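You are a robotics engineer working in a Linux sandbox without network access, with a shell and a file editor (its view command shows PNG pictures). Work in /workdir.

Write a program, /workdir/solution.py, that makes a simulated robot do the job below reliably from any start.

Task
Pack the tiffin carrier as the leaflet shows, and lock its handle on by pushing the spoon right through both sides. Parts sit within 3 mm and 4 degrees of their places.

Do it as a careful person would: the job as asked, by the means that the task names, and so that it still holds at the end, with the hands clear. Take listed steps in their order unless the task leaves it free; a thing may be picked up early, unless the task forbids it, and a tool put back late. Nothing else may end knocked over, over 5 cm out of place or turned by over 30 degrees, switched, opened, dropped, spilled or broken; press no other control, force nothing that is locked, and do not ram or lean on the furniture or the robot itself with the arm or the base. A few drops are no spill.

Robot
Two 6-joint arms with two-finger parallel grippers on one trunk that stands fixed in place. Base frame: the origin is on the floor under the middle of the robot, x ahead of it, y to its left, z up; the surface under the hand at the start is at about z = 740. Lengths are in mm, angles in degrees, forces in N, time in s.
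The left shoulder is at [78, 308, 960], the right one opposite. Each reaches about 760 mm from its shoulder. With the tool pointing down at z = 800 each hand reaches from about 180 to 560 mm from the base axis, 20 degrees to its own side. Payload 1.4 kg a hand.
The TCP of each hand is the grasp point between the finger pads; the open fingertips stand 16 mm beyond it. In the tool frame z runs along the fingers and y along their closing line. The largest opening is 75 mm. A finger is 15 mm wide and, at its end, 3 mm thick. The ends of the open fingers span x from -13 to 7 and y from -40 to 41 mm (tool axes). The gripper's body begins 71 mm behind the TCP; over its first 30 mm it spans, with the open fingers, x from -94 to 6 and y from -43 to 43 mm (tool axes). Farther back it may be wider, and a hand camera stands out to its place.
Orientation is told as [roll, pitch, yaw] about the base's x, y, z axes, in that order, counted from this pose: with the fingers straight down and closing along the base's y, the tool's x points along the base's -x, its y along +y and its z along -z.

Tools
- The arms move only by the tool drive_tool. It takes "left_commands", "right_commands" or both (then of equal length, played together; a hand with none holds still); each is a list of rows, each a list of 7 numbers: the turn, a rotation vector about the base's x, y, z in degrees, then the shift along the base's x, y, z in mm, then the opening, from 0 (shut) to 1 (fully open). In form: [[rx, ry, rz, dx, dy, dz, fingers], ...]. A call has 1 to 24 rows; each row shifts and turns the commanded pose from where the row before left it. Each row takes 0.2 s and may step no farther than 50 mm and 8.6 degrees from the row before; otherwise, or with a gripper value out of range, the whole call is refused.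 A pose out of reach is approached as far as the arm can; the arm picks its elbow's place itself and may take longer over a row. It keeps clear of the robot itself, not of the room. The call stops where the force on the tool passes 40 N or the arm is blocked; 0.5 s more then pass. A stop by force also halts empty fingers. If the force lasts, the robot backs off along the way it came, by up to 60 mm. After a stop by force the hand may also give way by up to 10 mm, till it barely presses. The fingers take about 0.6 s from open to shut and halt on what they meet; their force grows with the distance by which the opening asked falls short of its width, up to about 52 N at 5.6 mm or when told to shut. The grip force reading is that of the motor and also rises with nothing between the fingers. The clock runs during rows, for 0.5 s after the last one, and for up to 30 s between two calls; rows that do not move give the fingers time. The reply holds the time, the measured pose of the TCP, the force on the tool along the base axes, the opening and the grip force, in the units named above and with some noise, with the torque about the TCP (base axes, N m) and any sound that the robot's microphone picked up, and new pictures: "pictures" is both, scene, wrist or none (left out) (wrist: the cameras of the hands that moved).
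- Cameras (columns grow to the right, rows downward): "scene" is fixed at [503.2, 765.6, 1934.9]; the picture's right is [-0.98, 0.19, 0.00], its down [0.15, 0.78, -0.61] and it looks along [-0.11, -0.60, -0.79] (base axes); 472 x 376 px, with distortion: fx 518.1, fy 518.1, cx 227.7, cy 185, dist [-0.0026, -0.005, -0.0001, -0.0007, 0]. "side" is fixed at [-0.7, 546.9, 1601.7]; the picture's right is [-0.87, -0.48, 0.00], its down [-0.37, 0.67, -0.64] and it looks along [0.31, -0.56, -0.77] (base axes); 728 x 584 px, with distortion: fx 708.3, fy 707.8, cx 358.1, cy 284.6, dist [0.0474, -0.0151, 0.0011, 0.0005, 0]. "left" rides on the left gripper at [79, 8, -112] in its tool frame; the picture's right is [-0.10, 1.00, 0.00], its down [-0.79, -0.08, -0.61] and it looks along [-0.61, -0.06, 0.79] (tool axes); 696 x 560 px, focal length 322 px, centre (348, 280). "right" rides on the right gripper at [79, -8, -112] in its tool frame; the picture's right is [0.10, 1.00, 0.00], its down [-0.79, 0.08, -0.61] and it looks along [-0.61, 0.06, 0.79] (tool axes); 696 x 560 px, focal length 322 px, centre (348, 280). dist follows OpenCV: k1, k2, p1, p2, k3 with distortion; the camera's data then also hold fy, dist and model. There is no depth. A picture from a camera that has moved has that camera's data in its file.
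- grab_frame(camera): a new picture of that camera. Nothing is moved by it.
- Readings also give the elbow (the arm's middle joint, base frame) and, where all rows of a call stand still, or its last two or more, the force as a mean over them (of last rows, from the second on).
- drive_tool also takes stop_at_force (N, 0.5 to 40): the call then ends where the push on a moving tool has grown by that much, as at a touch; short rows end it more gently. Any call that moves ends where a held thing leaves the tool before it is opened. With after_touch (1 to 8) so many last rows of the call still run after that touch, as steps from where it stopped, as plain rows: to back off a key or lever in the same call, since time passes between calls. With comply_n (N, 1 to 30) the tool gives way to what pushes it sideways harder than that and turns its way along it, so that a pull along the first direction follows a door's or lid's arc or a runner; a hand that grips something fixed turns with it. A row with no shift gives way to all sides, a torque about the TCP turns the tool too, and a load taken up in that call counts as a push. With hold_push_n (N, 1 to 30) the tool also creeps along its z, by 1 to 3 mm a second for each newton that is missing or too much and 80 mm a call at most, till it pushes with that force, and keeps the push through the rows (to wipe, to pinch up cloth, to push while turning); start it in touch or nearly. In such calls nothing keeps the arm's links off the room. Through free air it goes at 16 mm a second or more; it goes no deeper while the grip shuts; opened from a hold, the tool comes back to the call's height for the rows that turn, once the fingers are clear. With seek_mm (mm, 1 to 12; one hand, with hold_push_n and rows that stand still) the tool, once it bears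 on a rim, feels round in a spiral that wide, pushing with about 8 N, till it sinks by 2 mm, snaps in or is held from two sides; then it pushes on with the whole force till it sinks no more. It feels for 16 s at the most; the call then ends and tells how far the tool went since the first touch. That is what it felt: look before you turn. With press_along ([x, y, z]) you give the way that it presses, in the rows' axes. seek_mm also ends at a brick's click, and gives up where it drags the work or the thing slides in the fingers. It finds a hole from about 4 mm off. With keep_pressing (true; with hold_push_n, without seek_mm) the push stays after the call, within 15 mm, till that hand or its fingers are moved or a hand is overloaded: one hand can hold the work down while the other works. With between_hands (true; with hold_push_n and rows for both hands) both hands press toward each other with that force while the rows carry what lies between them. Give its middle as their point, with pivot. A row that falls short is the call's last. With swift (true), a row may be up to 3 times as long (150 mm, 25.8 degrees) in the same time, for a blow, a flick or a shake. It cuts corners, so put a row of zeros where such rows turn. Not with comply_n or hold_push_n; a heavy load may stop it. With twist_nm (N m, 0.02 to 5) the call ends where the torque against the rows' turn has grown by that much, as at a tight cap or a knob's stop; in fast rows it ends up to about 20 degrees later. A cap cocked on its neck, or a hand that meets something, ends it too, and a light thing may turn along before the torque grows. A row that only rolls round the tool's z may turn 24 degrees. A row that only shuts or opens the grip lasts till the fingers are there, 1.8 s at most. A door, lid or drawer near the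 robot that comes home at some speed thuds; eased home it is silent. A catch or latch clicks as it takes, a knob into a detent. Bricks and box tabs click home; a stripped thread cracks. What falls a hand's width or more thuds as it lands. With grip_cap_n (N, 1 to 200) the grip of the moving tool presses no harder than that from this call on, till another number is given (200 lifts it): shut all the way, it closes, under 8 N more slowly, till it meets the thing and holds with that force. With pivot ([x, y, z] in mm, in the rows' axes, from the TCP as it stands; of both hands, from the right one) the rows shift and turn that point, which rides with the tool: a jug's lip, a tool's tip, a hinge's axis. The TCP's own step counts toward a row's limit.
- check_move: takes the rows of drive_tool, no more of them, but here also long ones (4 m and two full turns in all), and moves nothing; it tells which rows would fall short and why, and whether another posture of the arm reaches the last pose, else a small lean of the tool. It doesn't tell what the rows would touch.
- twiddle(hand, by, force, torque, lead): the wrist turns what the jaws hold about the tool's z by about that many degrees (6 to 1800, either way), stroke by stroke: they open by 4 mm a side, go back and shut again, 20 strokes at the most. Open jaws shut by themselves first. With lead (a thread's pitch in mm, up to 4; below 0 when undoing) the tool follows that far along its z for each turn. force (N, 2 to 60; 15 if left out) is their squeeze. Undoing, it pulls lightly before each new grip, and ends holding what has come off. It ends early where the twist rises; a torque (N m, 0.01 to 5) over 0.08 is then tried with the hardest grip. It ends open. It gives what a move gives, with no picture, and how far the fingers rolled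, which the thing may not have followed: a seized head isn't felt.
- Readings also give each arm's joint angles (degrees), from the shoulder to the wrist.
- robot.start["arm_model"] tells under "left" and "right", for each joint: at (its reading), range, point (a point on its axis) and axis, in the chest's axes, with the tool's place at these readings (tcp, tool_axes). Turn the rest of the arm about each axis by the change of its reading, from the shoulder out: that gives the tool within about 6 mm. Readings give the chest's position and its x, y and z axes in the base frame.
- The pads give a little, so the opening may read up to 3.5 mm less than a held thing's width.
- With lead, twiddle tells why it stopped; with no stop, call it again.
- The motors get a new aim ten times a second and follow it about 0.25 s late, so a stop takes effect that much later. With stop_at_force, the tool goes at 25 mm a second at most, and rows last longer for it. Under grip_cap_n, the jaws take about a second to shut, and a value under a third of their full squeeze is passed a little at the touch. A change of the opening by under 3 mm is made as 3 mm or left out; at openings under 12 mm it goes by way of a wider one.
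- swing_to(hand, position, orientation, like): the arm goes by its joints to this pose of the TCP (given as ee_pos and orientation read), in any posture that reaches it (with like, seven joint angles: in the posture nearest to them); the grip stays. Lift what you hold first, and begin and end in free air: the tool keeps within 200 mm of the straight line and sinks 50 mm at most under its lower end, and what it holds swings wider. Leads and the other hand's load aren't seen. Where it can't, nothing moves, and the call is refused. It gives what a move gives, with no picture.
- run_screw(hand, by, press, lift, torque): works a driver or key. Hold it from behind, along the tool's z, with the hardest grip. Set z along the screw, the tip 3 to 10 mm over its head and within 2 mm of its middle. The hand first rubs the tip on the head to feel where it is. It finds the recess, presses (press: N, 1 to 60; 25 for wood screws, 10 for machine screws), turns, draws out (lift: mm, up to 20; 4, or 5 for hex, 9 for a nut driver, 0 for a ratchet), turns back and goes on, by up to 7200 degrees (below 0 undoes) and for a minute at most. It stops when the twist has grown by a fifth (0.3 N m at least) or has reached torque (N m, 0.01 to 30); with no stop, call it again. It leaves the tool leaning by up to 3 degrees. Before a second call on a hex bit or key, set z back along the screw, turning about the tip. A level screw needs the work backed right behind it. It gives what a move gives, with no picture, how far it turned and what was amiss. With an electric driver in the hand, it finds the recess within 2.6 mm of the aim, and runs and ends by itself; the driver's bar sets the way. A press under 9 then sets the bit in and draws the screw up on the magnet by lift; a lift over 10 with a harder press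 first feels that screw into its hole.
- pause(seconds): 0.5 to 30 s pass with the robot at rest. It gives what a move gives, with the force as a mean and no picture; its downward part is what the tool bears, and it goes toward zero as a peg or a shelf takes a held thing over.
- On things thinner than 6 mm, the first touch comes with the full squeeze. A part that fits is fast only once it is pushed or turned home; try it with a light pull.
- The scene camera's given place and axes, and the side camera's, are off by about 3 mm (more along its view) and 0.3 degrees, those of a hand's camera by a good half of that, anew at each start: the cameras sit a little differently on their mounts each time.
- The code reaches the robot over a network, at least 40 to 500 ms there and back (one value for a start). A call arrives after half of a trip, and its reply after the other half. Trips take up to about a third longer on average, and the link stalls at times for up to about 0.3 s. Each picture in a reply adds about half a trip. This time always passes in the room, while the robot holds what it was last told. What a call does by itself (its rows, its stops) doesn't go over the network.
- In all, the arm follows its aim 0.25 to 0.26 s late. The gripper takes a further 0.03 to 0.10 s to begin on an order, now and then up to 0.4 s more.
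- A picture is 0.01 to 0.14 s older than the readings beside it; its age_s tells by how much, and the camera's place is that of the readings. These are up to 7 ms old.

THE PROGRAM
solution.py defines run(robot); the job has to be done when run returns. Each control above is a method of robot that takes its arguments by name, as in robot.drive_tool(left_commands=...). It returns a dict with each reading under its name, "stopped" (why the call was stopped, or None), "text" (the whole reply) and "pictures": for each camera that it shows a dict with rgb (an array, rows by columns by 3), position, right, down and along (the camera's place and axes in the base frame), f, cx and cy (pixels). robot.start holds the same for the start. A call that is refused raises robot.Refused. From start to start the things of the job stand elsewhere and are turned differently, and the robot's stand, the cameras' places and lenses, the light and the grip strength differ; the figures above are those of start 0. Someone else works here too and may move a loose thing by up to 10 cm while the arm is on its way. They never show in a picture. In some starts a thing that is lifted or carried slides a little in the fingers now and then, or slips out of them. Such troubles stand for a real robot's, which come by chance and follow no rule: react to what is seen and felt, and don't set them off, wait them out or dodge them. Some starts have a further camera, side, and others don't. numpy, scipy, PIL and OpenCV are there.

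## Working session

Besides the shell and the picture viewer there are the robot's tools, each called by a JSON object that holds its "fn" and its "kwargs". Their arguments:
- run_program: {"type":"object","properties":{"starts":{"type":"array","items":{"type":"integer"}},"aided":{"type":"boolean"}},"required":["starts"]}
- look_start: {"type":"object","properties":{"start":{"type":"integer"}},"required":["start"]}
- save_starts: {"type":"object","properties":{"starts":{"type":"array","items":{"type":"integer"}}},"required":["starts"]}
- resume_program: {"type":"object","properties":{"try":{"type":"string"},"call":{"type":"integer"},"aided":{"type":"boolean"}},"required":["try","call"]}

Start 0 reads:
time: 0.0
left_ee_pos: [289.7, 417.5, 977.6]
left_orientation: [1.1, 0.9, 0.3]
left_contact_force: [0.6, -0.3, -0.2]
left_torque: [0.02, 0.01, 0.02]
left_gripper_width: 75.0
left_grasp_force: 0.1
left_joint angles: [-22.6, 5.9, 0.0, 99.0, 75.4, 91.3, -22.2]
left_elbow: [103.9, 318.1, 1223.1]
right_ee_pos: [340.9, -270.4, 979.5]
right_orientation: [0.7, -0.1, 0.0]
right_contact_force: [0.2, 0.0, 0.1]
right_torque: [0.03, 0.04, -0.01]
right_gripper_width: 75.0
right_grasp_force: 0.1
right_joint angles: [4.9, 11.7, 0.0, 91.8, 76.4, 89.3, 4.9]
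right_elbow: [133.0, -293.9, 1219.0]
chest position: [0.0, -0.0, 960.0]
chest axes: [[1.0, -0.0002, 0.0], [0.0002, 1.0, 0.0], [0.0, 0.0, 1.0]]
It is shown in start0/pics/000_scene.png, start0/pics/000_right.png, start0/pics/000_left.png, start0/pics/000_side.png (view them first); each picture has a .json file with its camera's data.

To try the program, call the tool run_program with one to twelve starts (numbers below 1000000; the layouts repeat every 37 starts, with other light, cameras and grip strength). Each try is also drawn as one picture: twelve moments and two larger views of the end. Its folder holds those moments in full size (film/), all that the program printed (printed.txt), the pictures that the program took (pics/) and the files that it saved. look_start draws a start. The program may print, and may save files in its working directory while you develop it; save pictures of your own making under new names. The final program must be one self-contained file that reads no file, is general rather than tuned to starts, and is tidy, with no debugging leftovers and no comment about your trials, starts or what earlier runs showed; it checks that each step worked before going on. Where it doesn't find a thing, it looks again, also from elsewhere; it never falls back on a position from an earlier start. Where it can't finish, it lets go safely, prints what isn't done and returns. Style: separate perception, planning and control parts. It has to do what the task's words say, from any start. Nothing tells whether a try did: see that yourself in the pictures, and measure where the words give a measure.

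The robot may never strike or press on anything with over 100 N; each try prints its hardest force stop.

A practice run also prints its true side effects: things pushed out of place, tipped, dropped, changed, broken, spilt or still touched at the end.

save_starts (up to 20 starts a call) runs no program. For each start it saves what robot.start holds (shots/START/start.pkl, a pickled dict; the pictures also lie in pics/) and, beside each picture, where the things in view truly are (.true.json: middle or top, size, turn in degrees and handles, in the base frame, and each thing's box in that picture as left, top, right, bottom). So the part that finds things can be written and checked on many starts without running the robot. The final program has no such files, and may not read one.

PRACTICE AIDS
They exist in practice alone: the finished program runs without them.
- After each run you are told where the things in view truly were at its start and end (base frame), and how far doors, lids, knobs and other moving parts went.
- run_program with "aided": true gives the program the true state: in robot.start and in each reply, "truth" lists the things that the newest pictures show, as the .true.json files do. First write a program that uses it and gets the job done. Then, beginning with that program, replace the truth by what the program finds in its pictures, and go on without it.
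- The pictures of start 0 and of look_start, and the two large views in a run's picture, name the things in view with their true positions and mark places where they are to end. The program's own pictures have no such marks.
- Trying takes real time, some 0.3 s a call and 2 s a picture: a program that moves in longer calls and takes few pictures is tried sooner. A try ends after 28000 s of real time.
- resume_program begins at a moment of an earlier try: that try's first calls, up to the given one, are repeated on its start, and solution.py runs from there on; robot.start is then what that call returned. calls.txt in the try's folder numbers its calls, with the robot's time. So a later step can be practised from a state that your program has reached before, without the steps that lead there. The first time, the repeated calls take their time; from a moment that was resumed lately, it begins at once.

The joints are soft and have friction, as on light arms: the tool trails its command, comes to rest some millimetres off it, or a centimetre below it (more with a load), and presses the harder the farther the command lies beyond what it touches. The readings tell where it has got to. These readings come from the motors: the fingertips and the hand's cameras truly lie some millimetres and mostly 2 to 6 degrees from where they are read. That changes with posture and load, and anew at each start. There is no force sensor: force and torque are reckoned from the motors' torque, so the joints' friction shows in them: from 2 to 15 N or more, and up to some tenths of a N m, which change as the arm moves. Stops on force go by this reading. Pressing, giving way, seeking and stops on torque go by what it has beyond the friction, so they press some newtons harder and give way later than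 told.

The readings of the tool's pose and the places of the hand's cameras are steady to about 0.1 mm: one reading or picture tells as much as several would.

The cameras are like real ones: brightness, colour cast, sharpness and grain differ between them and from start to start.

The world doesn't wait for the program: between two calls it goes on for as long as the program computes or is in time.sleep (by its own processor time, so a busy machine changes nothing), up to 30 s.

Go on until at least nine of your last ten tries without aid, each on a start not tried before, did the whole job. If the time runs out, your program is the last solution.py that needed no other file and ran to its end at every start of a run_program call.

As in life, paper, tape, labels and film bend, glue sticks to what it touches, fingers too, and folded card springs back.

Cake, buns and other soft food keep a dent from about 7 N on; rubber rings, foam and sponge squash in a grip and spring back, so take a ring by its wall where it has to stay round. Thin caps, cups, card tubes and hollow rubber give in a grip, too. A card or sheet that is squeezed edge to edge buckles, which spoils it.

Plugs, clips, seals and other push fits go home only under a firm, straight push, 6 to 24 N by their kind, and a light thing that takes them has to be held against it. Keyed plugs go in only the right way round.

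```bash
cd /workdir; ls -laR . | head -50; cat start0/pics/*.json; nproc; free -g; python3 -V
```

```text
.:
total 16
drwxr-xr-x  4 agent agent 4096 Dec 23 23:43 .
drwxr-xr-x 22 root  root  4096 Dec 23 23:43 ..
drwxr-xr-x  2 agent agent 4096 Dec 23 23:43 pics
drwxr-xr-x  3 agent agent 4096 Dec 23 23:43 start0

./pics:
total 8
drwxr-xr-x 2 agent agent 4096 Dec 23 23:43 .
drwxr-xr-x 4 agent agent 4096 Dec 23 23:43 ..

./start0:
total 12
drwxr-xr-x 3 agent agent 4096 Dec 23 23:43 .
drwxr-xr-x 4 agent agent 4096 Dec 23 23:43 ..
drwxr-xr-x 2 agent agent 4096 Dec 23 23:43 pics

./start0/pics:
total 1800
drwxr-xr-x 2 agent agent   4096 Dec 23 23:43 .
drwxr-xr-x 3 agent agent   4096 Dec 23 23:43 ..
-rw-r--r-- 1 agent agent    197 Jan  1  1970 000_left.json
-rw-r--r-- 1 agent agent 497114 Jan  1  1970 000_left.png
-rw-r--r-- 1 agent agent    195 Jan  1  1970 000_right.json
-rw-r--r-- 1 agent agent 435719 Jan  1  1970 000_right.png
-rw-r--r-- 1 agent agent    276 Jan  1  1970 000_scene.json
-rw-r--r-- 1 agent agent 249164 Jan  1  1970 000_scene.png
-rw-r--r-- 1 agent agent    274 Jan  1  1970 000_side.json
-rw-r--r-- 1 agent agent 628284 Jan  1  1970 000_side.png
{"position": [212.7, 422.7, 1091.5], "right": [0.0922, 0.9956, 0.0165], "down": [0.7976, -0.0837, 0.5974], "along": [0.5961, -0.0419, -0.8018], "f": 321.7, "cx": 348.0, "cy": 280.0, "age_s": 0.041}{"position": [261.2, -279.1, 1092.0], "right": [-0.0973, 0.9952, 0.0108], "down": [0.7869, 0.0703, 0.6131], "along": [0.6094, 0.0682, -0.79], "f": 321.7, "cx": 348.0, "cy": 280.0, "age_s": 0.034}{"position": [503.2, 765.6, 1934.9], "right": [-0.9827, 0.1853, 0.0], "down": [0.1466, 0.7776, -0.6114], "along": [-0.1133, -0.6008, -0.7913], "f": 518.1, "cx": 227.7, "cy": 185.0, "fy": 518.1, "dist": [-0.0026, -0.005, -0.0001, -0.0007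, 0], "model": "radial", "age_s": 0.065}{"position": [-0.7, 546.9, 1601.7], "right": [-0.8747, -0.4847, 0.0], "down": [-0.3716, 0.6706, -0.6421], "along": [0.3112, -0.5616, -0.7666], "f": 708.3, "cx": 358.1, "cy": 284.6, "fy": 707.8, "dist": [0.0474, -0.0151, 0.0011, 0.0005, 0], "model": "radial", "age_s": 0.118}2
               total        used        free      shared  buff/cache   available
Mem:               3           0           3           0           0           3
Swap:              0           0           0
Python 3.13.15
```

View /workdir/start0/pics/000_scene.png

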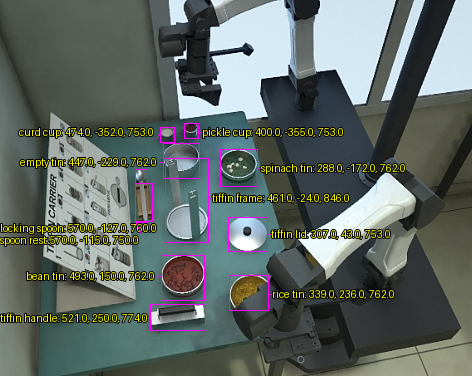

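View /workdir/start0/pics/000_right.png

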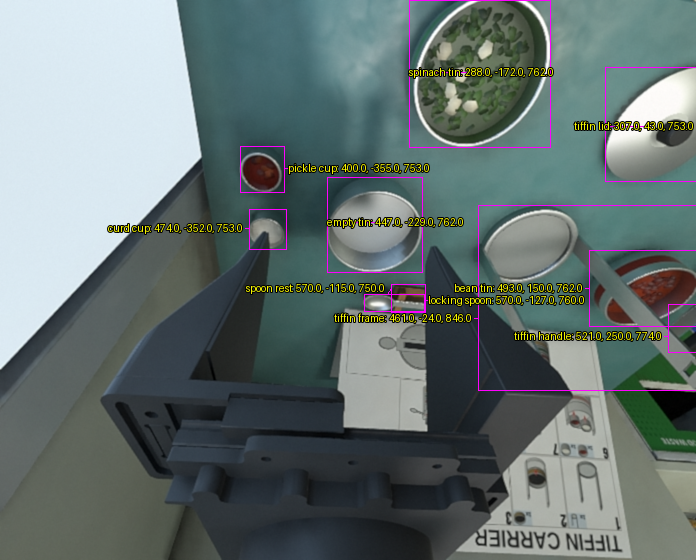

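View /workdir/start0/pics/000_left.png

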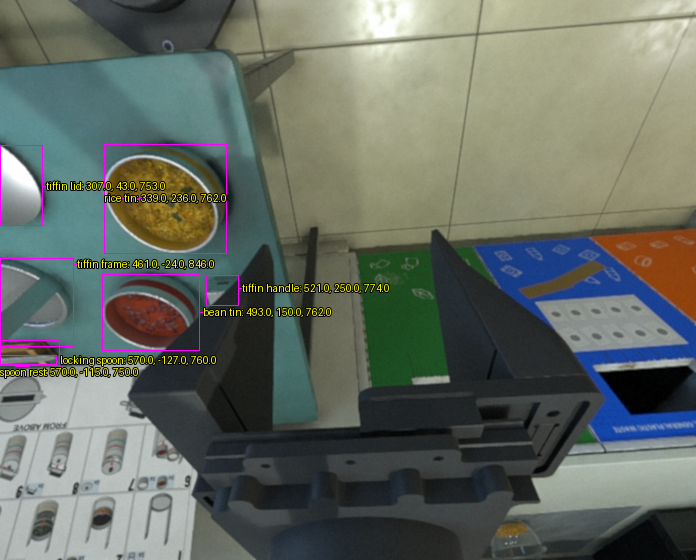

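View /workdir/start0/pics/000_side.png

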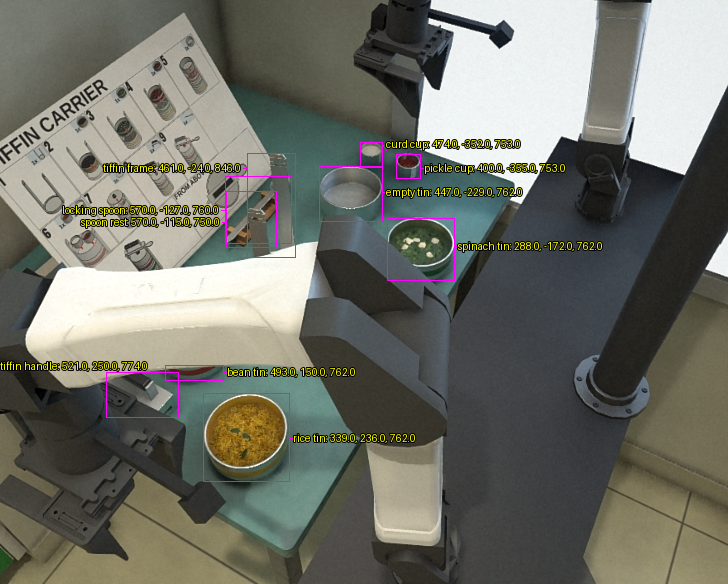

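{"fn": "save_starts", "kwargs": {"starts": [0,1,2,3,4,5,6,7,8,9,10,11,12,13,14,15,16,17,18,19]}}

```text
shots/0: start.pkl, pics/000_scene.true.json, pics/000_right.true.json, pics/000_left.true.json, pics/000_side.true.json
shots/1: start.pkl, pics/000_scene.true.json, pics/000_right.true.json, pics/000_left.true.json, pics/000_side.true.json
shots/2: start.pkl, pics/000_scene.true.json, pics/000_right.true.json, pics/000_left.true.json, pics/000_side.true.json
shots/3: start.pkl, pics/000_scene.true.json, pics/000_right.true.json, pics/000_left.true.json, pics/000_side.true.json
shots/4: start.pkl, pics/000_scene.true.json, pics/000_right.true.json, pics/000_left.true.json, pics/000_side.true.json
shots/5: start.pkl, pics/000_scene.true.json, pics/000_right.true.json, pics/000_left.true.json, pics/000_side.true.json
shots/6: start.pkl, pics/000_scene.true.json, pics/000_right.true.json, pics/000_left.true.json, pics/000_side.true.json
shots/7: start.pkl, pics/000_scene.true.json, pics/000_right.true.json, pics/000_left.true.json, pics/000_side.true.json
shots/8: start.pkl, pics/000_scene.true.json, pics/000_right.true.json, pics/000_left.true.json, pics/000_side.true.json
shots/9: start.pkl, pics/000_scene.true.json, pics/000_right.true.json, pics/000_left.true.json, pics/000_side.true.json
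shots/10: start.pkl, pics/000_scene.true.json, pics/000_right.true.json, pics/000_left.true.json, pics/000_side.true.json
shots/11: start.pkl, pics/000_scene.true.json, pics/000_right.true.json, pics/000_left.true.json, pics/000_side.true.json
shots/12: start.pkl, pics/000_scene.true.json, pics/000_right.true.json, pics/000_left.true.json, pics/000_side.true.json
shots/13: start.pkl, pics/000_scene.true.json, pics/000_right.true.json, pics/000_left.true.json, pics/000_side.true.json
shots/14: start.pkl, pics/000_scene.true.json, pics/000_right.true.json, pics/000_left.true.json, pics/000_side.true.json
shots/15: start.pkl, pics/000_scene.true.json, pics/000_right.true.json, pics/000_left.true.json, pics/000_side.true.json
shots/16: start.pkl, pics/000_scene.true.json, pics/000_right.true.json, pics/000_left.true.json, pics/000_side.true.json
shots/17: start.pkl, pics/000_scene.true.json, pics/000_right.true.json, pics/000_left.true.json, pics/000_side.true.json
shots/18: start.pkl, pics/000_scene.true.json, pics/000_right.true.json, pics/000_left.true.json, pics/000_side.true.json
shots/19: start.pkl, pics/000_scene.true.json, pics/000_right.true.json, pics/000_left.true.json, pics/000_side.true.json
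```

{"fn": "look_start", "kwargs": {"start": 1}}

```text
time: 0.0
left_ee_pos: [287.8, 422.5, 977.1]
left_orientation: [0.5, 0.6, 0.3]
left_contact_force: [0.5, -0.1, -0.5]
left_torque: [0.02, 0.0, 0.02]
left_gripper_width: 74.9
left_grasp_force: 0.1
left_joint angles: [-23.9, 5.9, 0.0, 99.1, 75.3, 90.7, -23.7]
left_elbow: [103.1, 319.1, 1223.1]
right_ee_pos: [293.7, -158.9, 979.5]
right_orientation: [0.7, -0.2, 0.0]
right_contact_force: [0.0, -0.1, -0.3]
right_torque: [0.0, -0.03, -0.02]
right_gripper_width: 74.9
right_grasp_force: 0.1
right_joint angles: [26.7, 8.1, 0.0, 95.9, 75.5, 89.5, 26.6]
right_elbow: [111.1, -274.0, 1220.8]
chest position: [0.1, -0.0, 960.0]
chest axes: [[1.0, -0.0002, 0.0], [0.0002, 1.0, 0.0], [0.0, 0.0, 1.0]]
pictures: runs/002_start1/pics/000_scene.png, runs/002_start1/pics/000_right.png, runs/002_start1/pics/000_left.png, runs/002_start1/pics/000_side.png
```

{"fn": "save_starts", "kwargs": {"starts": [20,21,22,23,24,25,26,27,28,29,30,31,32,33,34,35,36,37,38,39]}}

```text
shots/20: start.pkl, pics/000_scene.true.json, pics/000_right.true.json, pics/000_left.true.json, pics/000_side.true.json
shots/21: start.pkl, pics/000_scene.true.json, pics/000_right.true.json, pics/000_left.true.json, pics/000_side.true.json
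shots/22: start.pkl, pics/000_scene.true.json, pics/000_right.true.json, pics/000_left.true.json, pics/000_side.true.json
shots/23: start.pkl, pics/000_scene.true.json, pics/000_right.true.json, pics/000_left.true.json, pics/000_side.true.json
shots/24: start.pkl, pics/000_scene.true.json, pics/000_right.true.json, pics/000_left.true.json, pics/000_side.true.json
shots/25: start.pkl, pics/000_scene.true.json, pics/000_right.true.json, pics/000_left.true.json, pics/000_side.true.json
shots/26: start.pkl, pics/000_scene.true.json, pics/000_right.true.json, pics/000_left.true.json, pics/000_side.true.json
shots/27: start.pkl, pics/000_scene.true.json, pics/000_right.true.json, pics/000_left.true.json, pics/000_side.true.json
shots/28: start.pkl, pics/000_scene.true.json, pics/000_right.true.json, pics/000_left.true.json, pics/000_side.true.json
shots/29: start.pkl, pics/000_scene.true.json, pics/000_right.true.json, pics/000_left.true.json, pics/000_side.true.json
shots/30: start.pkl, pics/000_scene.true.json, pics/000_right.true.json, pics/000_left.true.json, pics/000_side.true.json
shots/31: start.pkl, pics/000_scene.true.json, pics/000_right.true.json, pics/000_left.true.json, pics/000_side.true.json
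shots/32: start.pkl, pics/000_scene.true.json, pics/000_right.true.json, pics/000_left.true.json, pics/000_side.true.json
shots/33: start.pkl, pics/000_scene.true.json, pics/000_right.true.json, pics/000_left.true.json, pics/000_side.true.json
shots/34: start.pkl, pics/000_scene.true.json, pics/000_right.true.json, pics/000_left.true.json, pics/000_side.true.json
shots/35: start.pkl, pics/000_scene.true.json, pics/000_right.true.json, pics/000_left.true.json, pics/000_side.true.json
shots/36: start.pkl, pics/000_scene.true.json, pics/000_right.true.json, pics/000_left.true.json, pics/000_side.true.json
shots/37: start.pkl, pics/000_scene.true.json, pics/000_right.true.json, pics/000_left.true.json, pics/000_side.true.json
shots/38: start.pkl, pics/000_scene.true.json, pics/000_right.true.json, pics/000_left.true.json, pics/000_side.true.json
shots/39: start.pkl, pics/000_scene.true.json, pics/000_right.true.json, pics/000_left.true.json, pics/000_side.true.json
```

```bash
cd /workdir; cat shots/0/pics/000_scene.true.json; echo; python3 -c "
import pickle,pprint
d=pickle.load(open('shots/0/start.pkl','rb'))
for k,v in d.items():
    if k=='pictures':
        for c,p in v.items(): print(c,{a:(b if a!='rgb' else b.shape) for a,b in p.items()})
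    else: print(k,':',v)
"; ls shots/*/pics | grep -c side.png; pip list 2>/dev/null
```

```text
{"time_s": 0.0, "things": [{"name": "tiffin frame", "centre": [461.0, -24.0, 846.0], "size": [116.0, 114.0, 212.0], "yaw": -72.0, "tilt": 0, "foot_top_z": [740.0, 952.0], "box": [165, 158, 208, 242]}, {"name": "rice tin", "centre": [339.0, 236.0, 762.0], "size": [106.0, 106.0, 44.0], "yaw": 9.0, "tilt": 0, "foot_top_z": [740.0, 784.0], "box": [229, 275, 268, 310]}, {"name": "spinach tin", "centre": [288.0, -172.0, 762.0], "size": [106.0, 106.0, 44.0], "yaw": -125.0, "tilt": 0, "foot_top_z": [740.0, 784.0], "box": [220, 149, 257, 186]}, {"name": "bean tin", "centre": [493.0, 150.0, 762.0], "size": [106.0, 106.0, 44.0], "yaw": -170.0, "tilt": 0, "foot_top_z": [740.0, 784.0], "box": [161, 255, 204, 300]}, {"name": "empty tin", "centre": [447.0, -229.0, 762.0], "size": [106.0, 106.0, 44.0], "yaw": -160.0, "tilt": 0, "foot_top_z": [740.0, 784.0], "box": [163, 143, 199, 178]}, {"name": "curd cup", "centre": [474.0, -352.0, 753.0], "size": [43.0, 43.0, 26.0], "yaw": -3.0, "tilt": 0, "foot_top_z": [740.0, 766.0], "box": [160, 127, 174, 142]}, {"name": "pickle cup", "centre": [400.0, -355.0, 753.0], "size": [43.0, 43.0, 26.0], "yaw": 122.0, "tilt": 0, "foot_top_z": [740.0, 766.0], "box": [184, 123, 198, 138]}, {"name": "tiffin lid", "centre": [307.0, 43.0, 753.0], "size": [106.0, 106.0, 26.0], "yaw": 166.0, "tilt": 0, "foot_top_z": [740.0, 765.0], "box": [228, 217, 267, 251]}, {"name": "tiffin handle", "centre": [521.0, 250.0, 774.0], "size": [124.0, 32.0, 69.0], "yaw": 178.0, "tilt": 0, "foot_top_z": [740.0, 809.0], "box": [150, 304, 205, 330]}, {"name": "locking spoon", "centre": [570.0, -127.0, 760.0], "size": [182.0, 31.0, 8.0], "yaw": -90.0, "tilt": 0, "foot_top_z": [756.0, 764.0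], "box": [135, 169, 147, 222]}, {"name": "spoon rest", "centre": [570.0, -115.0, 750.0], "size": [120.0, 36.0, 20.0], "yaw": -90.0, "tilt": 0, "foot_top_z": [740.0, 760.0], "box": [135, 183, 152, 221]}]}
stopped : None
text : time: 0.0
left_ee_pos: [289.7, 417.5, 977.6]
left_orientation: [1.1, 0.9, 0.3]
left_contact_force: [0.6, -0.3, -0.2]
left_torque: [0.02, 0.01, 0.02]
left_gripper_width: 75.0
left_grasp_force: 0.1
left_joint angles: [-22.6, 5.9, 0.0, 99.0, 75.4, 91.3, -22.2]
left_elbow: [103.9, 318.1, 1223.1]
right_ee_pos: [340.9, -270.4, 979.5]
right_orientation: [0.7, -0.1, 0.0]
right_contact_force: [0.2, 0.0, 0.1]
right_torque: [0.03, 0.04, -0.01]
right_gripper_width: 75.0
right_grasp_force: 0.1
right_joint angles: [4.9, 11.7, 0.0, 91.8, 76.4, 89.3, 4.9]
right_elbow: [133.0, -293.9, 1219.0]
chest position: [0.0, -0.0, 960.0]
chest axes: [[1.0, -0.0002, 0.0], [0.0002, 1.0, 0.0], [0.0, 0.0, 1.0]]
time : 0.0
left_ee_pos : [289.7, 417.5, 977.6]
left_orientation : [1.1, 0.9, 0.3]
left_contact_force : [0.6, -0.3, -0.2]
left_torque : [0.02, 0.01, 0.02]
left_gripper_width : 75.0
left_grasp_force : 0.1
left_joint angles : [-22.6, 5.9, 0.0, 99.0, 75.4, 91.3, -22.2]
left_elbow : [103.9, 318.1, 1223.1]
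right_ee_pos : [340.9, -270.4, 979.5]
right_orientation : [0.7, -0.1, 0.0]
right_contact_force : [0.2, 0.0, 0.1]
right_torque : [0.03, 0.04, -0.01]
right_gripper_width : 75.0
right_grasp_force : 0.1
right_joint angles : [4.9, 11.7, 0.0, 91.8, 76.4, 89.3, 4.9]
right_elbow : [133.0, -293.9, 1219.0]
chest position : [0.0, -0.0, 960.0]
chest axes : [[1.0, -0.0002, 0.0], [0.0002, 1.0, 0.0], [0.0, 0.0, 1.0]]
scene {'position': array([ 503.2,  765.6, 1934.9]), 'right': array([-0.9827,  0.1853,  0.    ]), 'down': array([ 0.1466,  0.7776, -0.6114]), 'along': array([-0.1133, -0.6008, -0.7913]), 'f': 518.1, 'cx': 227.7, 'cy': 185.0, 'fy': 518.1, 'dist': array([-0.0026, -0.005 , -0.0001, -0.0007,  0.    ]), 'model': 'radial', 'age_s': 0.065, 'rgb': (376, 472, 3)}
right {'position': array([ 261.2, -279.1, 1092. ]), 'right': array([-0.0973,  0.9952,  0.0108]), 'down': array([0.7869, 0.0703, 0.6131]), 'along': array([ 0.6094,  0.0682, -0.79  ]), 'f': 321.7, 'cx': 348.0, 'cy': 280.0, 'age_s': 0.034, 'rgb': (560, 696, 3)}
left {'position': array([ 212.7,  422.7, 1091.5]), 'right': array([0.0922, 0.9956, 0.0165]), 'down': array([ 0.7976, -0.0837,  0.5974]), 'along': array([ 0.5961, -0.0419, -0.8018]), 'f': 321.7, 'cx': 348.0, 'cy': 280.0, 'age_s': 0.041, 'rgb': (560, 696, 3)}
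side {'position': array([-7.0000e-01,  5.4690e+02,  1.6017e+03]), 'right': array([-0.8747, -0.4847,  0.    ]), 'down': array([-0.3716,  0.6706, -0.6421]), 'along': array([ 0.3112, -0.5616, -0.7666]), 'f': 708.3, 'cx': 358.1, 'cy': 284.6, 'fy': 707.8, 'dist': array([ 0.0474, -0.0151,  0.0011,  0.0005,  0.    ]), 'model': 'radial', 'age_s': 0.118, 'rgb': (584, 728, 3)}
arm_model : {'left': {'at': [-22.55, 5.94, 0.0, 99.02, 75.42, 91.33, -22.23], 'range': [[-148.0, 173.0], [-88.0, 118.0], [0.0, 0.0], [2.0, 175.0], [-88.0, 88.0], [2.0, 178.0], [-118.0, 118.0]], 'point': [[60.0, 300.0, -40.9], [78.5, 307.6, 0.0], [78.5, 307.6, 0.0], [103.7, 318.1, 262.6], [336.6, 414.9, 257.3], [372.6, 429.8, 183.1], [335.6, 415.4, 148.0]], 'axis': [[0.0, 0.0, -1.0], [-0.3836, 0.9235, 0.0], [0.0, 0.0, 0.0], [-0.3836, 0.9235, 0.0], [-0.3836, 0.9235, 0.0], [0.9235, 0.3836, -0.0066], [0.0149, -0.0188, 0.9997]], 'slides': [False, False, False, False, False, False, False], 'tcp': [289.7, 417.6, 17.7], 'tool_axes': [[-0.9999, -0.0057, 0.0148], [-0.0054, 0.9998, 0.0189], [-0.0149, 0.0188, -0.9997]]}, 'right': {'at': [4.9, 11.65, 0.0, 91.8, 76.37, 89.35, 4.9], 'range': [[-148.0, 173.0], [-88.0, 118.0], [0.0, 0.0], [2.0, 175.0], [-88.0, 88.0], [2.0, 178.0], [-118.0, 118.0]], 'point': [[60.0, -300.0, -40.9], [79.9, -298.3, 0.0], [79.9, -298.3, 0.0], [133.1, -293.7, 258.6], [384.4, -272.1, 259.9], [423.9, -268.8, 186.0], [384.7, -271.7, 150.6]], 'axis': [[0.0, 0.0, 1.0], [-0.0855, 0.9963, 0.0], [0.0, 0.0, 0.0], [-0.0855, 0.9963, 0.0], [-0.0855, 0.9963, 0.0], [-0.9963, -0.0855, -0.003], [0.0021, 0.0116, -0.9999]], 'slides': [False, False, False, False, False, False, False], 'tcp': [340.9, -270.2, 19.5], 'tool_axes': [[-1.0, 0.0, -0.0021], [0.0, 0.9999, 0.0116], [0.0021, 0.0116, -0.9999]]}}
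40
```

View /workdir/runs/002_start1/pics/000_side.png

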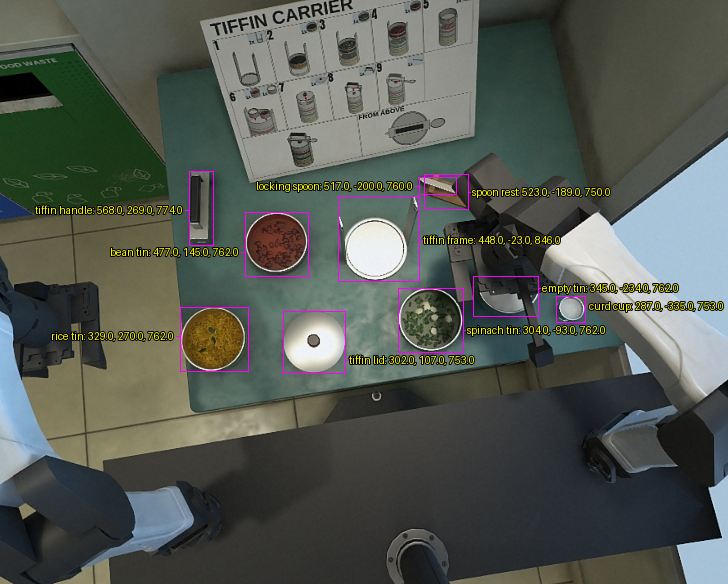

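```bash
cd /workdir; mkdir -p dev v; cat > dev/tab.py <<'E'
import json,pickle,glob,numpy as np
names=None
T={}
for s in range(40):
    th={}
    for f in glob.glob(f'shots/{s}/pics/*.true.json'):
        for t in json.load(open(f))['things']: th[t['name']]=t
    T[s]=th
alln=sorted({n for th in T.values() for n in th})
print(alln)
for s in range(40):
    print(s,' | '.join(f"{n.split()[-1][:2] if n.startswith('tiffin') else n[:3]} {T[s][n]['centre'][0]:.0f},{T[s][n]['centre'][1]:.0f}"+(f",{T[s][n]['yaw']:.0f}" if n in('tiffin frame','tiffin handle','locking spoon') else '') if n in T[s] else n[:3]+' --' for n in alln))
for n in alln:
    print(n,{(tuple(T[s][n]['size']),tuple(T[s][n]['foot_top_z'])) for s in T if n in T[s]})
for s in range(40):
    d=pickle.load(open(f'shots/{s}/start.pkl','rb'))
    p=d['pictures']
    print(s,d['left_ee_pos'],d['right_ee_pos'],*[(c,p[c]['position'].round().tolist(),p[c]['f'],p[c]['rgb'].shape[:2]) for c in ('scene','side') if c in p],p['left']['f'],p['right']['f'],p['left']['rgb'].shape[:2])
E
python3 dev/tab.py
```

```text
['bean tin', 'curd cup', 'empty tin', 'locking spoon', 'pickle cup', 'rice tin', 'spinach tin', 'spoon rest', 'tiffin frame', 'tiffin handle', 'tiffin leaflet', 'tiffin lid']
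0 bea 493,150 | cur 474,-352 | emp 447,-229 | loc 570,-127,-90 | pic 400,-355 | ric 339,236 | spi 288,-172 | spo 570,-115 | fr 461,-24,-72 | ha 521,250,178 | tif -- | li 307,43
1 bea 477,145 | cur 287,-335 | emp 345,-234 | loc 517,-200,-119 | pic 444,-374 | ric 329,270 | spi 304,-93 | spo 523,-189 | fr 448,-23,-83 | ha 568,269,172 | tif -- | li 302,107
2 bea 514,109 | cur 568,-331 | emp 461,-263 | loc 563,-182,-89 | pic 473,-405 | ric 337,154 | spi 316,-274 | spo 562,-170 | fr 467,-58,-92 | ha 533,218,-179 | tif -- | li 316,-19
3 bea 490,28 | cur 236,-398 | emp 486,-413 | loc 530,-217,-100 | pic 291,-108 | ric 295,146 | spi 247,-231 | spo 532,-205 | fr 403,-142,-95 | ha 640,170,25 | tif -- | li 275,4
4 bea 505,113 | cur 219,-277 | emp 425,-167 | loc 544,-165,-88 | pic 304,-203 | ric 264,231 | spi 260,-108 | spo 544,-153 | fr 399,-22,-89 | ha 448,239,30 | le 679,-41 | li 260,84
5 bea 542,154 | cur 561,-333 | emp 492,-156 | loc 629,-136,-95 | pic 365,-278 | ric 391,207 | spi 325,-139 | spo 630,-124 | fr 526,7,-90 | ha 568,265,-158 | tif -- | li 383,16
6 bea 543,168 | cur 394,-382 | emp 446,-171 | loc 572,-119,-86 | pic 472,-295 | ric 321,219 | spi 314,-201 | spo 571,-106 | fr 462,-30,-80 | ha 429,247,-93 | tif -- | li 311,30
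7 bea 458,53 | cur 273,-397 | emp 399,-232 | loc 507,-187,-101 | pic 443,-454 | ric 316,75 | spi 263,-282 | spo 510,-175 | fr 386,-87,-96 | ha 565,163,-12 | le 663,-182 | li 230,-134
8 bea 533,37 | cur 334,-436 | emp 470,-263 | loc 584,-189,-91 | pic 583,-456 | ric 338,81 | spi 303,-326 | spo 584,-176 | fr 462,-107,-82 | ha 507,167,43 | tif -- | li 320,-62
9 bea 426,138 | cur 267,-304 | emp 471,-302 | loc 535,-121,-90 | pic 279,-74 | ric 277,235 | spi 326,-185 | spo 535,-108 | fr 417,-12,-98 | ha 560,246,-144 | le 681,-56 | li 264,85
10 bea 485,152 | cur 279,-240 | emp 394,-212 | loc 562,-182,-97 | pic 419,-318 | ric 341,243 | spi 276,-65 | spo 563,-170 | fr 464,2,-87 | ha 593,230,101 | le 714,-87 | li 301,97
11 bea 458,147 | cur 245,-326 | emp 390,-303 | loc 526,-211,-82 | pic 488,-409 | ric 286,134 | spi 240,-192 | spo 524,-199 | fr 409,-141,-109 | ha 521,-12,-95 | le 678,-131 | li 257,-22
12 bea 495,141 | cur 241,-235 | emp 492,-306 | loc 534,-110,-85 | pic 341,-288 | ric 262,229 | spi 246,-114 | spo 533,-98 | fr 395,-39,92 | ha 454,273,-8 | tif -- | li 253,56
13 bea 401,180 | cur 232,-37 | emp 384,-179 | loc 523,-113,-86 | pic 311,-279 | ric 252,247 | spi 444,-325 | spo 522,-100 | fr 411,-29,164 | ha 576,234,22 | le 667,-64 | li 242,110
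14 bea 530,111 | cur 452,-407 | emp 519,-229 | loc 620,-177,-90 | pic 368,-269 | ric 393,194 | spi 350,-113 | spo 620,-165 | fr 502,-61,-99 | ha 570,223,-11 | tif -- | li 352,52
15 bea 535,40 | cur 391,-450 | emp 523,-245 | loc 620,-286,-87 | pic 355,-359 | ric 377,125 | spi 375,-238 | spo 619,-274 | fr 514,-91,-91 | ha 591,155,175 | tif -- | li 363,-39
16 bea 542,97 | cur 538,-376 | emp 432,-241 | loc 555,-110,-90 | pic 379,-394 | ric 405,139 | spi 294,-209 | spo 555,-98 | fr 453,-72,-95 | ha 562,202,-9 | tif -- | li 311,-49
17 bea 485,54 | cur 530,-421 | emp 409,-286 | loc 510,-230,-90 | pic 335,-465 | ric 242,148 | spi 238,-213 | spo 510,-218 | fr 398,-142,99 | ha 365,75,-106 | le 672,-82 | li 249,-65
18 bea 400,178 | cur 244,-310 | emp 404,-175 | loc 529,-135,-92 | pic 490,-307 | ric 269,224 | spi 256,-87 | spo 529,-123 | fr 402,-17,-92 | ha 656,233,151 | le 675,-85 | li 264,71
19 bea 546,149 | cur 410,-329 | emp 503,-205 | loc 639,-145,-93 | pic 383,-35 | ric 367,237 | spi 346,-198 | spo 640,-132 | fr 502,-17,-99 | ha 647,241,89 | tif -- | li 344,83
20 bea 256,117 | cur 462,-436 | emp 229,-354 | loc 516,-289,-93 | pic 344,-348 | ric 438,28 | spi 274,-187 | spo 517,-276 | fr 415,-154,-96 | ha 427,144,-8 | le 668,-170 | li 259,-28
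21 bea 520,89 | cur 317,-305 | emp 443,-308 | loc 556,-127,-90 | pic 266,-379 | ric 343,180 | spi 299,-205 | spo 556,-114 | fr 438,-68,-85 | ha 536,217,19 | tif -- | li 277,-15
22 bea 582,33 | cur 632,-387 | emp 517,-270 | loc 620,-213,-89 | pic 484,-450 | ric 358,117 | spi 361,-214 | spo 620,-201 | fr 510,-121,-104 | ha 512,161,-6 | tif -- | li 343,-34
23 bea 520,175 | cur 355,-26 | emp 476,-167 | loc 637,-142,-95 | pic 341,-321 | ric 363,152 | spi 468,-323 | spo 638,-130 | fr 500,-12,-77 | ha 614,103,-89 | tif -- | li 336,-162
24 bea 534,84 | cur 518,-248 | emp 573,-373 | loc 615,-181,-87 | pic 403,-401 | ric 366,211 | spi 391,-280 | spo 614,-169 | fr 510,-62,-80 | ha 522,225,41 | tif -- | li 340,-23
25 bea 502,4 | cur 565,-387 | emp 453,-303 | loc 559,-189,-84 | pic 341,-329 | ric 308,18 | spi 300,-190 | spo 558,-176 | fr 455,-141,-94 | ha 662,177,162 | le 708,-116 | li 476,157
26 bea 485,21 | cur 331,-430 | emp 443,-329 | loc 567,-204,-91 | pic 429,-454 | ric 305,142 | spi 259,-229 | spo 567,-192 | fr 471,-133,-92 | ha 440,133,-18 | tif -- | li 310,-45
27 bea 466,54 | cur 240,-352 | emp 400,-275 | loc 536,-230,-89 | pic 539,-362 | ric 287,131 | spi 253,-217 | spo 536,-217 | fr 418,-100,-93 | ha 500,166,-173 | le 681,-116 | li 207,-35
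28 bea 547,89 | cur 387,-400 | emp 520,-256 | loc 623,-124,-92 | pic 511,-376 | ric 366,195 | spi 345,-252 | spo 623,-112 | fr 518,-85,-97 | ha 522,230,149 | tif -- | li 355,-75
29 bea 421,140 | cur 471,-382 | emp 421,-238 | loc 521,-133,-89 | pic 306,-417 | ric 270,147 | spi 264,-260 | spo 521,-120 | fr 403,-79,-95 | ha 588,186,7 | le 660,-127 | li 227,-19
30 bea 442,63 | cur 397,-216 | emp 341,-426 | loc 517,-239,-86 | pic 223,-395 | ric 279,155 | spi 240,-212 | spo 516,-227 | fr 405,-101,-88 | ha 584,149,102 | tif -- | li 260,-18
31 bea 455,40 | cur 326,-447 | emp 474,-331 | loc 572,-249,-87 | pic 466,-474 | ric 292,62 | spi 317,-285 | spo 571,-237 | fr 460,-123,-73 | ha 718,96,134 | tif -- | li 312,-130
32 bea 447,24 | cur 405,-300 | emp 533,-406 | loc 522,-211,-87 | pic 232,-128 | ric 282,155 | spi 258,-252 | spo 522,-199 | fr 420,-167,86 | ha 506,163,159 | le 666,-103 | li 294,-12
33 bea 683,86 | cur 358,-165 | emp 466,-367 | loc 575,-224,-91 | pic 338,-474 | ric 358,109 | spi 312,-326 | spo 575,-212 | fr 476,-126,-93 | ha 534,128,-106 | tif -- | li 322,-39
34 bea 489,158 | cur 194,-266 | emp 490,-302 | loc 522,-131,-89 | pic 382,-294 | ric 280,223 | spi 316,-175 | spo 522,-119 | fr 394,-3,162 | ha 433,286,-1 | le 664,-22 | li 243,21
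35 bea 515,184 | cur 337,-264 | emp 460,-156 | loc 587,-111,-91 | pic 455,-304 | ric 348,209 | spi 315,-135 | spo 588,-99 | fr 455,-2,-100 | ha 567,288,-2 | tif -- | li 300,20
36 bea 494,95 | cur 271,-224 | emp 402,-250 | loc 552,-176,-92 | pic 280,-308 | ric 389,252 | spi 296,-69 | spo 553,-164 | fr 453,-67,6 | ha 662,221,-156 | le 711,-100 | li 293,100
37 bea 493,150 | cur 474,-352 | emp 447,-229 | loc 570,-127,-90 | pic 400,-355 | ric 339,236 | spi 288,-172 | spo 570,-115 | fr 461,-24,-72 | ha 521,250,178 | le 709,-32 | li 307,43
38 bea 477,145 | cur 287,-335 | emp 345,-234 | loc 517,-200,-119 | pic 444,-374 | ric 329,270 | spi 304,-93 | spo 523,-189 | fr 448,-23,-83 | ha 568,269,172 | le 715,-23 | li 302,107
39 bea 514,109 | cur 568,-331 | emp 461,-263 | loc 563,-182,-89 | pic 473,-405 | ric 337,154 | spi 316,-274 | spo 562,-170 | fr 467,-58,-92 | ha 533,218,-179 | tif -- | li 316,-19
bean tin {((106.0, 106.0, 44.0), (740.0, 784.0))}
curd cup {((43.0, 43.0, 26.0), (740.0, 766.0))}
empty tin {((106.0, 106.0, 44.0), (740.0, 784.0))}
locking spoon {((182.0, 31.0, 8.0), (756.0, 764.0))}
pickle cup {((43.0, 43.0, 26.0), (740.0, 766.0))}
rice tin {((106.0, 106.0, 44.0), (740.0, 784.0))}
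spinach tin {((106.0, 106.0, 44.0), (740.0, 784.0))}
spoon rest {((120.0, 36.0, 20.0), (740.0, 760.0))}
tiffin frame {((116.0, 114.0, 212.0), (740.0, 952.0))}
tiffin handle {((124.0, 32.0, 69.0), (740.0, 809.0))}
tiffin leaflet {((420.0, 193.0, 265.0), (740.0, 1005.0))}
tiffin lid {((106.0, 106.0, 26.0), (740.0, 766.0)), ((106.0, 106.0, 26.0), (740.0, 765.0))}
0 [289.7, 417.5, 977.6] [340.9, -270.4, 979.5] ('scene', [503.0, 766.0, 1935.0], 518.1, (376, 472)) ('side', [-1.0, 547.0, 1602.0], 708.3, (584, 728)) 321.7 321.7 (560, 696)
1 [287.8, 422.5, 977.1] [293.7, -158.9, 979.5] ('scene', [592.0, 713.0, 1460.0], 456.2, (376, 472)) ('side', [163.0, 49.0, 1831.0], 630.5, (584, 728)) 321.7 321.7 (560, 696)
2 [299.8, 396.5, 978.0] [296.8, -260.1, 1028.5] ('scene', [742.0, 525.0, 1570.0], 454.7, (376, 472)) ('side', [52.0, 118.0, 1806.0], 642.5, (584, 728)) 321.7 321.7 (560, 696)
3 [275.4, 10.9, 980.5] [262.0, -292.5, 978.7] ('scene', [629.0, 453.0, 1570.0], 410.8, (376, 472)) ('side', [-452.0, 744.0, 2092.0], 792.1, (584, 728)) 321.7 321.7 (560, 696)
4 [265.8, 59.2, 981.1] [321.4, -228.6, 1008.1] ('scene', [693.0, 393.0, 1585.0], 484.4, (376, 472)) ('side', [142.0, 19.0, 1780.0], 677.2, (584, 728)) 321.7 321.7 (560, 696)
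5 [278.2, 443.1, 978.0] [303.4, -142.7, 1006.7] ('scene', [139.0, 521.0, 1698.0], 396.9, (376, 472)) ('side', [866.0, 596.0, 1984.0], 792.1, (584, 728)) 321.7 321.7 (560, 696)
6 [267.7, 65.1, 980.5] [326.1, -223.5, 979.4] ('scene', [52.0, 912.0, 1602.0], 518.1, (376, 472)) ('side', [818.0, 837.0, 1602.0], 792.1, (584, 728)) 321.7 321.7 (560, 696)
7 [271.9, -4.3, 981.6] [257.7, -297.0, 978.4] ('scene', [686.0, 320.0, 1594.0], 392.4, (376, 472)) ('side', [143.0, -261.0, 1796.0], 792.1, (584, 728)) 321.7 321.7 (560, 696)
8 [307.2, 380.4, 977.9] [303.4, -306.2, 981.0] ('scene', [-911.0, 1174.0, 2332.0], 518.1, (376, 472)) ('side', [613.0, 626.0, 1601.0], 746.8, (584, 728)) 321.7 321.7 (560, 696)
9 [262.2, 72.3, 980.5] [338.7, -202.5, 979.7] ('scene', [250.0, 1039.0, 1515.0], 518.1, (376, 472)) ('side', [-310.0, 1244.0, 1705.0], 792.1, (584, 728)) 321.7 321.7 (560, 696)
10 [281.9, 433.5, 977.2] [301.0, -141.9, 979.7] ('scene', [736.0, 893.0, 1762.0], 518.1, (376, 472)) ('side', [169.0, 93.0, 1823.0], 664.8, (584, 728)) 321.7 321.7 (560, 696)
11 [272.8, -10.4, 981.7] [269.9, -288.0, 1027.3] ('scene', [786.0, 369.0, 1471.0], 495.6, (376, 472)) ('side', [14.0, 232.0, 2083.0], 792.1, (584, 728)) 321.7 321.7 (560, 696)
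12 [265.9, 58.4, 981.8] [306.2, -247.8, 1030.1] ('scene', [790.0, 677.0, 1851.0], 518.1, (376, 472)) ('side', [160.0, -24.0, 1840.0], 668.5, (584, 728)) 321.7 321.7 (560, 696)
13 [269.3, 57.9, 981.2] [330.0, -216.7, 980.8] ('scene', [741.0, 464.0, 1522.0], 414.0, (376, 472)) ('side', [99.0, 16.0, 1766.0], 760.5, (584, 728)) 321.7 321.7 (560, 696)
14 [287.0, 424.1, 977.3] [293.0, -160.7, 1007.1] ('scene', [443.0, 640.0, 1581.0], 518.1, (376, 472)) ('side', [-183.0, 666.0, 1840.0], 792.1, (584, 728)) 321.7 321.7 (560, 696)
15 [299.3, 395.9, 977.5] [328.3, -270.0, 980.1] ('scene', [103.0, 459.0, 1654.0], 390.4, (376, 472)) ('side', [-129.0, 867.0, 2238.0], 792.1, (584, 728)) 321.7 321.7 (560, 696)
16 [301.1, 398.0, 976.8] [335.4, -282.2, 979.8] ('scene', [740.0, 677.0, 1431.0], 494.7, (376, 472)) ('side', [158.0, 233.0, 1821.0], 792.1, (584, 728)) 321.7 321.7 (560, 696)
17 [275.5, -9.0, 982.2] [310.4, -345.4, 1022.8] ('scene', [775.0, 354.0, 1484.0], 417.3, (376, 472)) ('side', [142.0, -74.0, 1815.0], 684.4, (584, 728)) 321.7 321.7 (560, 696)
18 [261.6, 73.1, 980.1] [295.2, -156.7, 979.8] ('scene', [583.0, 643.0, 1473.0], 427.9, (376, 472)) ('side', [168.0, -74.0, 1798.0], 594.2, (584, 728)) 321.7 321.7 (560, 696)
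19 [273.8, 443.8, 977.9] [341.8, -197.6, 980.1] ('scene', [90.0, 507.0, 1636.0], 398.6, (376, 472)) ('side', [-161.0, 896.0, 2226.0], 792.1, (584, 728)) 321.7 321.7 (560, 696)
20 [272.6, -8.6, 981.4] [269.4, -330.0, 978.8] ('scene', [631.0, 252.0, 1618.0], 414.8, (376, 472)) ('side', [151.0, -107.0, 1791.0], 699.3, (584, 728)) 321.7 321.7 (560, 696)
21 [273.8, 26.8, 980.8] [300.6, -256.4, 1022.7] ('scene', [686.0, 380.0, 1590.0], 425.4, (376, 472)) ('side', [-11.0, 291.0, 2060.0], 792.1, (584, 728)) 321.7 321.7 (560, 696)
22 [302.8, 384.2, 977.8] [315.3, -236.2, 1002.0] ('scene', [839.0, 433.0, 1602.0], 504.8, (376, 472)) ('side', [121.0, 544.0, 1602.0], 617.6, (584, 728)) 321.7 321.7 (560, 696)
23 [295.7, 410.3, 975.9] [334.5, -209.7, 979.7] ('scene', [650.0, 659.0, 1508.0], 518.0, (376, 472)) ('side', [162.0, 99.0, 1807.0], 675.4, (584, 728)) 321.7 321.7 (560, 696)
24 [303.8, 393.6, 977.3] [317.7, -234.8, 980.0] ('scene', [654.0, 647.0, 1568.0], 498.2, (376, 472)) ('side', [213.0, -346.0, 1812.0], 575.9, (584, 728)) 321.7 321.7 (560, 696)
25 [302.2, 389.2, 977.3] [314.9, -240.5, 980.4] ('scene', [39.0, 445.0, 1668.0], 485.8, (376, 472)) ('side', [-242.0, 815.0, 2256.0], 792.1, (584, 728)) 321.7 321.7 (560, 696)
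26 [310.0, 363.3, 978.7] [303.7, -327.7, 978.9] ('scene', [772.0, 503.0, 1512.0], 518.1, (376, 472)) ('side', [-218.0, 933.0, 2178.0], 792.1, (584, 728)) 321.7 321.7 (560, 696)
27 [275.3, 13.9, 981.2] [286.7, -272.4, 1028.6] ('scene', [102.0, 646.0, 1374.0], 467.0, (376, 472)) ('side', [751.0, 682.0, 1775.0], 792.1, (584, 728)) 321.7 321.7 (560, 696)
28 [295.9, 403.1, 977.8] [276.2, -276.5, 979.0] ('scene', [895.0, 512.0, 1463.0], 419.0, (376, 472)) ('side', [248.0, 133.0, 1816.0], 613.5, (584, 728)) 321.7 321.7 (560, 696)
29 [274.5, 7.6, 980.4] [302.1, -255.0, 1026.2] ('scene', [798.0, 1164.0, 1854.0], 518.1, (376, 472)) ('side', [-417.0, 1494.0, 2133.0], 792.1, (584, 728)) 321.7 321.7 (560, 696)
30 [313.3, 359.1, 977.6] [301.9, -425.8, 979.6] ('scene', [690.0, 570.0, 1464.0], 419.5, (376, 472)) ('side', [-364.0, 859.0, 2158.0], 792.1, (584, 728)) 321.7 321.7 (560, 696)
31 [309.7, 373.3, 1000.9] [307.2, -311.6, 1018.3] ('scene', [542.0, 623.0, 1547.0], 489.4, (376, 472)) ('side', [115.0, 122.0, 1792.0], 688.2, (584, 728)) 321.7 321.7 (560, 696)
32 [307.0, 374.8, 979.0] [332.1, -324.6, 980.3] ('scene', [-284.0, 527.0, 2010.0], 518.1, (376, 472)) ('side', [727.0, 388.0, 1718.0], 763.0, (584, 728)) 321.7 321.7 (560, 696)
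33 [314.3, 357.6, 983.9] [274.3, -283.1, 978.9] ('scene', [586.0, 682.0, 1542.0], 517.5, (376, 472)) ('side', [14.0, -230.0, 2198.0], 792.1, (584, 728)) 321.7 321.7 (560, 696)
34 [289.1, 419.9, 978.8] [334.6, -209.6, 980.8] ('scene', [687.0, 995.0, 1694.0], 518.1, (376, 472)) ('side', [123.0, -51.0, 1845.0], 644.8, (584, 728)) 321.7 321.7 (560, 696)
35 [311.5, 116.5, 980.7] [336.1, -208.1, 980.0] ('scene', [738.0, 325.0, 1634.0], 383.5, (376, 472)) ('side', [68.0, 825.0, 1775.0], 792.1, (584, 728)) 321.7 321.7 (560, 696)
36 [267.5, 66.6, 981.1] [310.5, -243.3, 980.8] ('scene', [794.0, 542.0, 1542.0], 470.9, (376, 472)) ('side', [125.0, 59.0, 1814.0], 668.2, (584, 728)) 321.7 321.7 (560, 696)
37 [268.9, 62.1, 979.6] [339.4, -200.1, 979.5] ('scene', [771.0, 547.0, 1892.0], 518.1, (376, 472)) ('side', [208.0, 268.0, 1728.0], 672.9, (584, 728)) 321.7 321.7 (560, 696)
38 [321.4, 100.8, 979.9] [288.8, -168.0, 1022.6] ('scene', [694.0, 336.0, 1649.0], 374.0, (376, 472)) ('side', [-175.0, 458.0, 1934.0], 792.1, (584, 728)) 321.7 321.7 (560, 696)
39 [298.9, 395.8, 978.0] [291.9, -265.9, 980.7] ('scene', [722.0, 937.0, 1691.0], 518.1, (376, 472)) ('side', [-126.0, 1065.0, 2125.0], 792.1, (584, 728)) 321.7 321.7 (560, 696)
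```

```bash
cd /workdir; cat > dev/tile.py <<'E'
import sys,cv2,numpy as np
def tile(files,out,cols,w=None,labels=None):
    ims=[cv2.imread(f) if isinstance(f,str) else f for f in files]
    if w is None: w=ims[0].shape[1]
    h=int(ims[0].shape[0]*w/ims[0].shape[1])
    o=[]
    for i,m in enumerate(ims):
        m=cv2.resize(m,(w,h),interpolation=cv2.INTER_AREA if w<m.shape[1] else cv2.INTER_CUBIC)
        if labels: cv2.putText(m,str(labels[i]),(4,16),0,0.5,(0,255,255),1)
        o.append(m)
    while len(o)%cols: o.append(np.zeros_like(o[0]))
    cv2.imwrite(out,np.vstack([np.hstack(o[i:i+cols]) for i in range(0,len(o),cols)]))
if __name__=='__main__':
    out,cols,w=sys.argv[1],int(sys.argv[2]),int(sys.argv[3])
    fs=sys.argv[4:]
    tile(fs,out,cols,w,['/'.join(f.replace('pics/','').split('/')[-2:])[:-4] for f in fs])
E
python3 dev/tile.py v/a.png 4 472 $(for s in 1 2 3 4 5 6 7 8 9 10 11 12; do echo shots/$s/pics/000_scene.png; done)
python3 dev/tile.py v/b.png 3 640 $(for s in 2 4 7 13 17 20; do echo shots/$s/pics/000_side.png; done)
```

```text
(no output)
```

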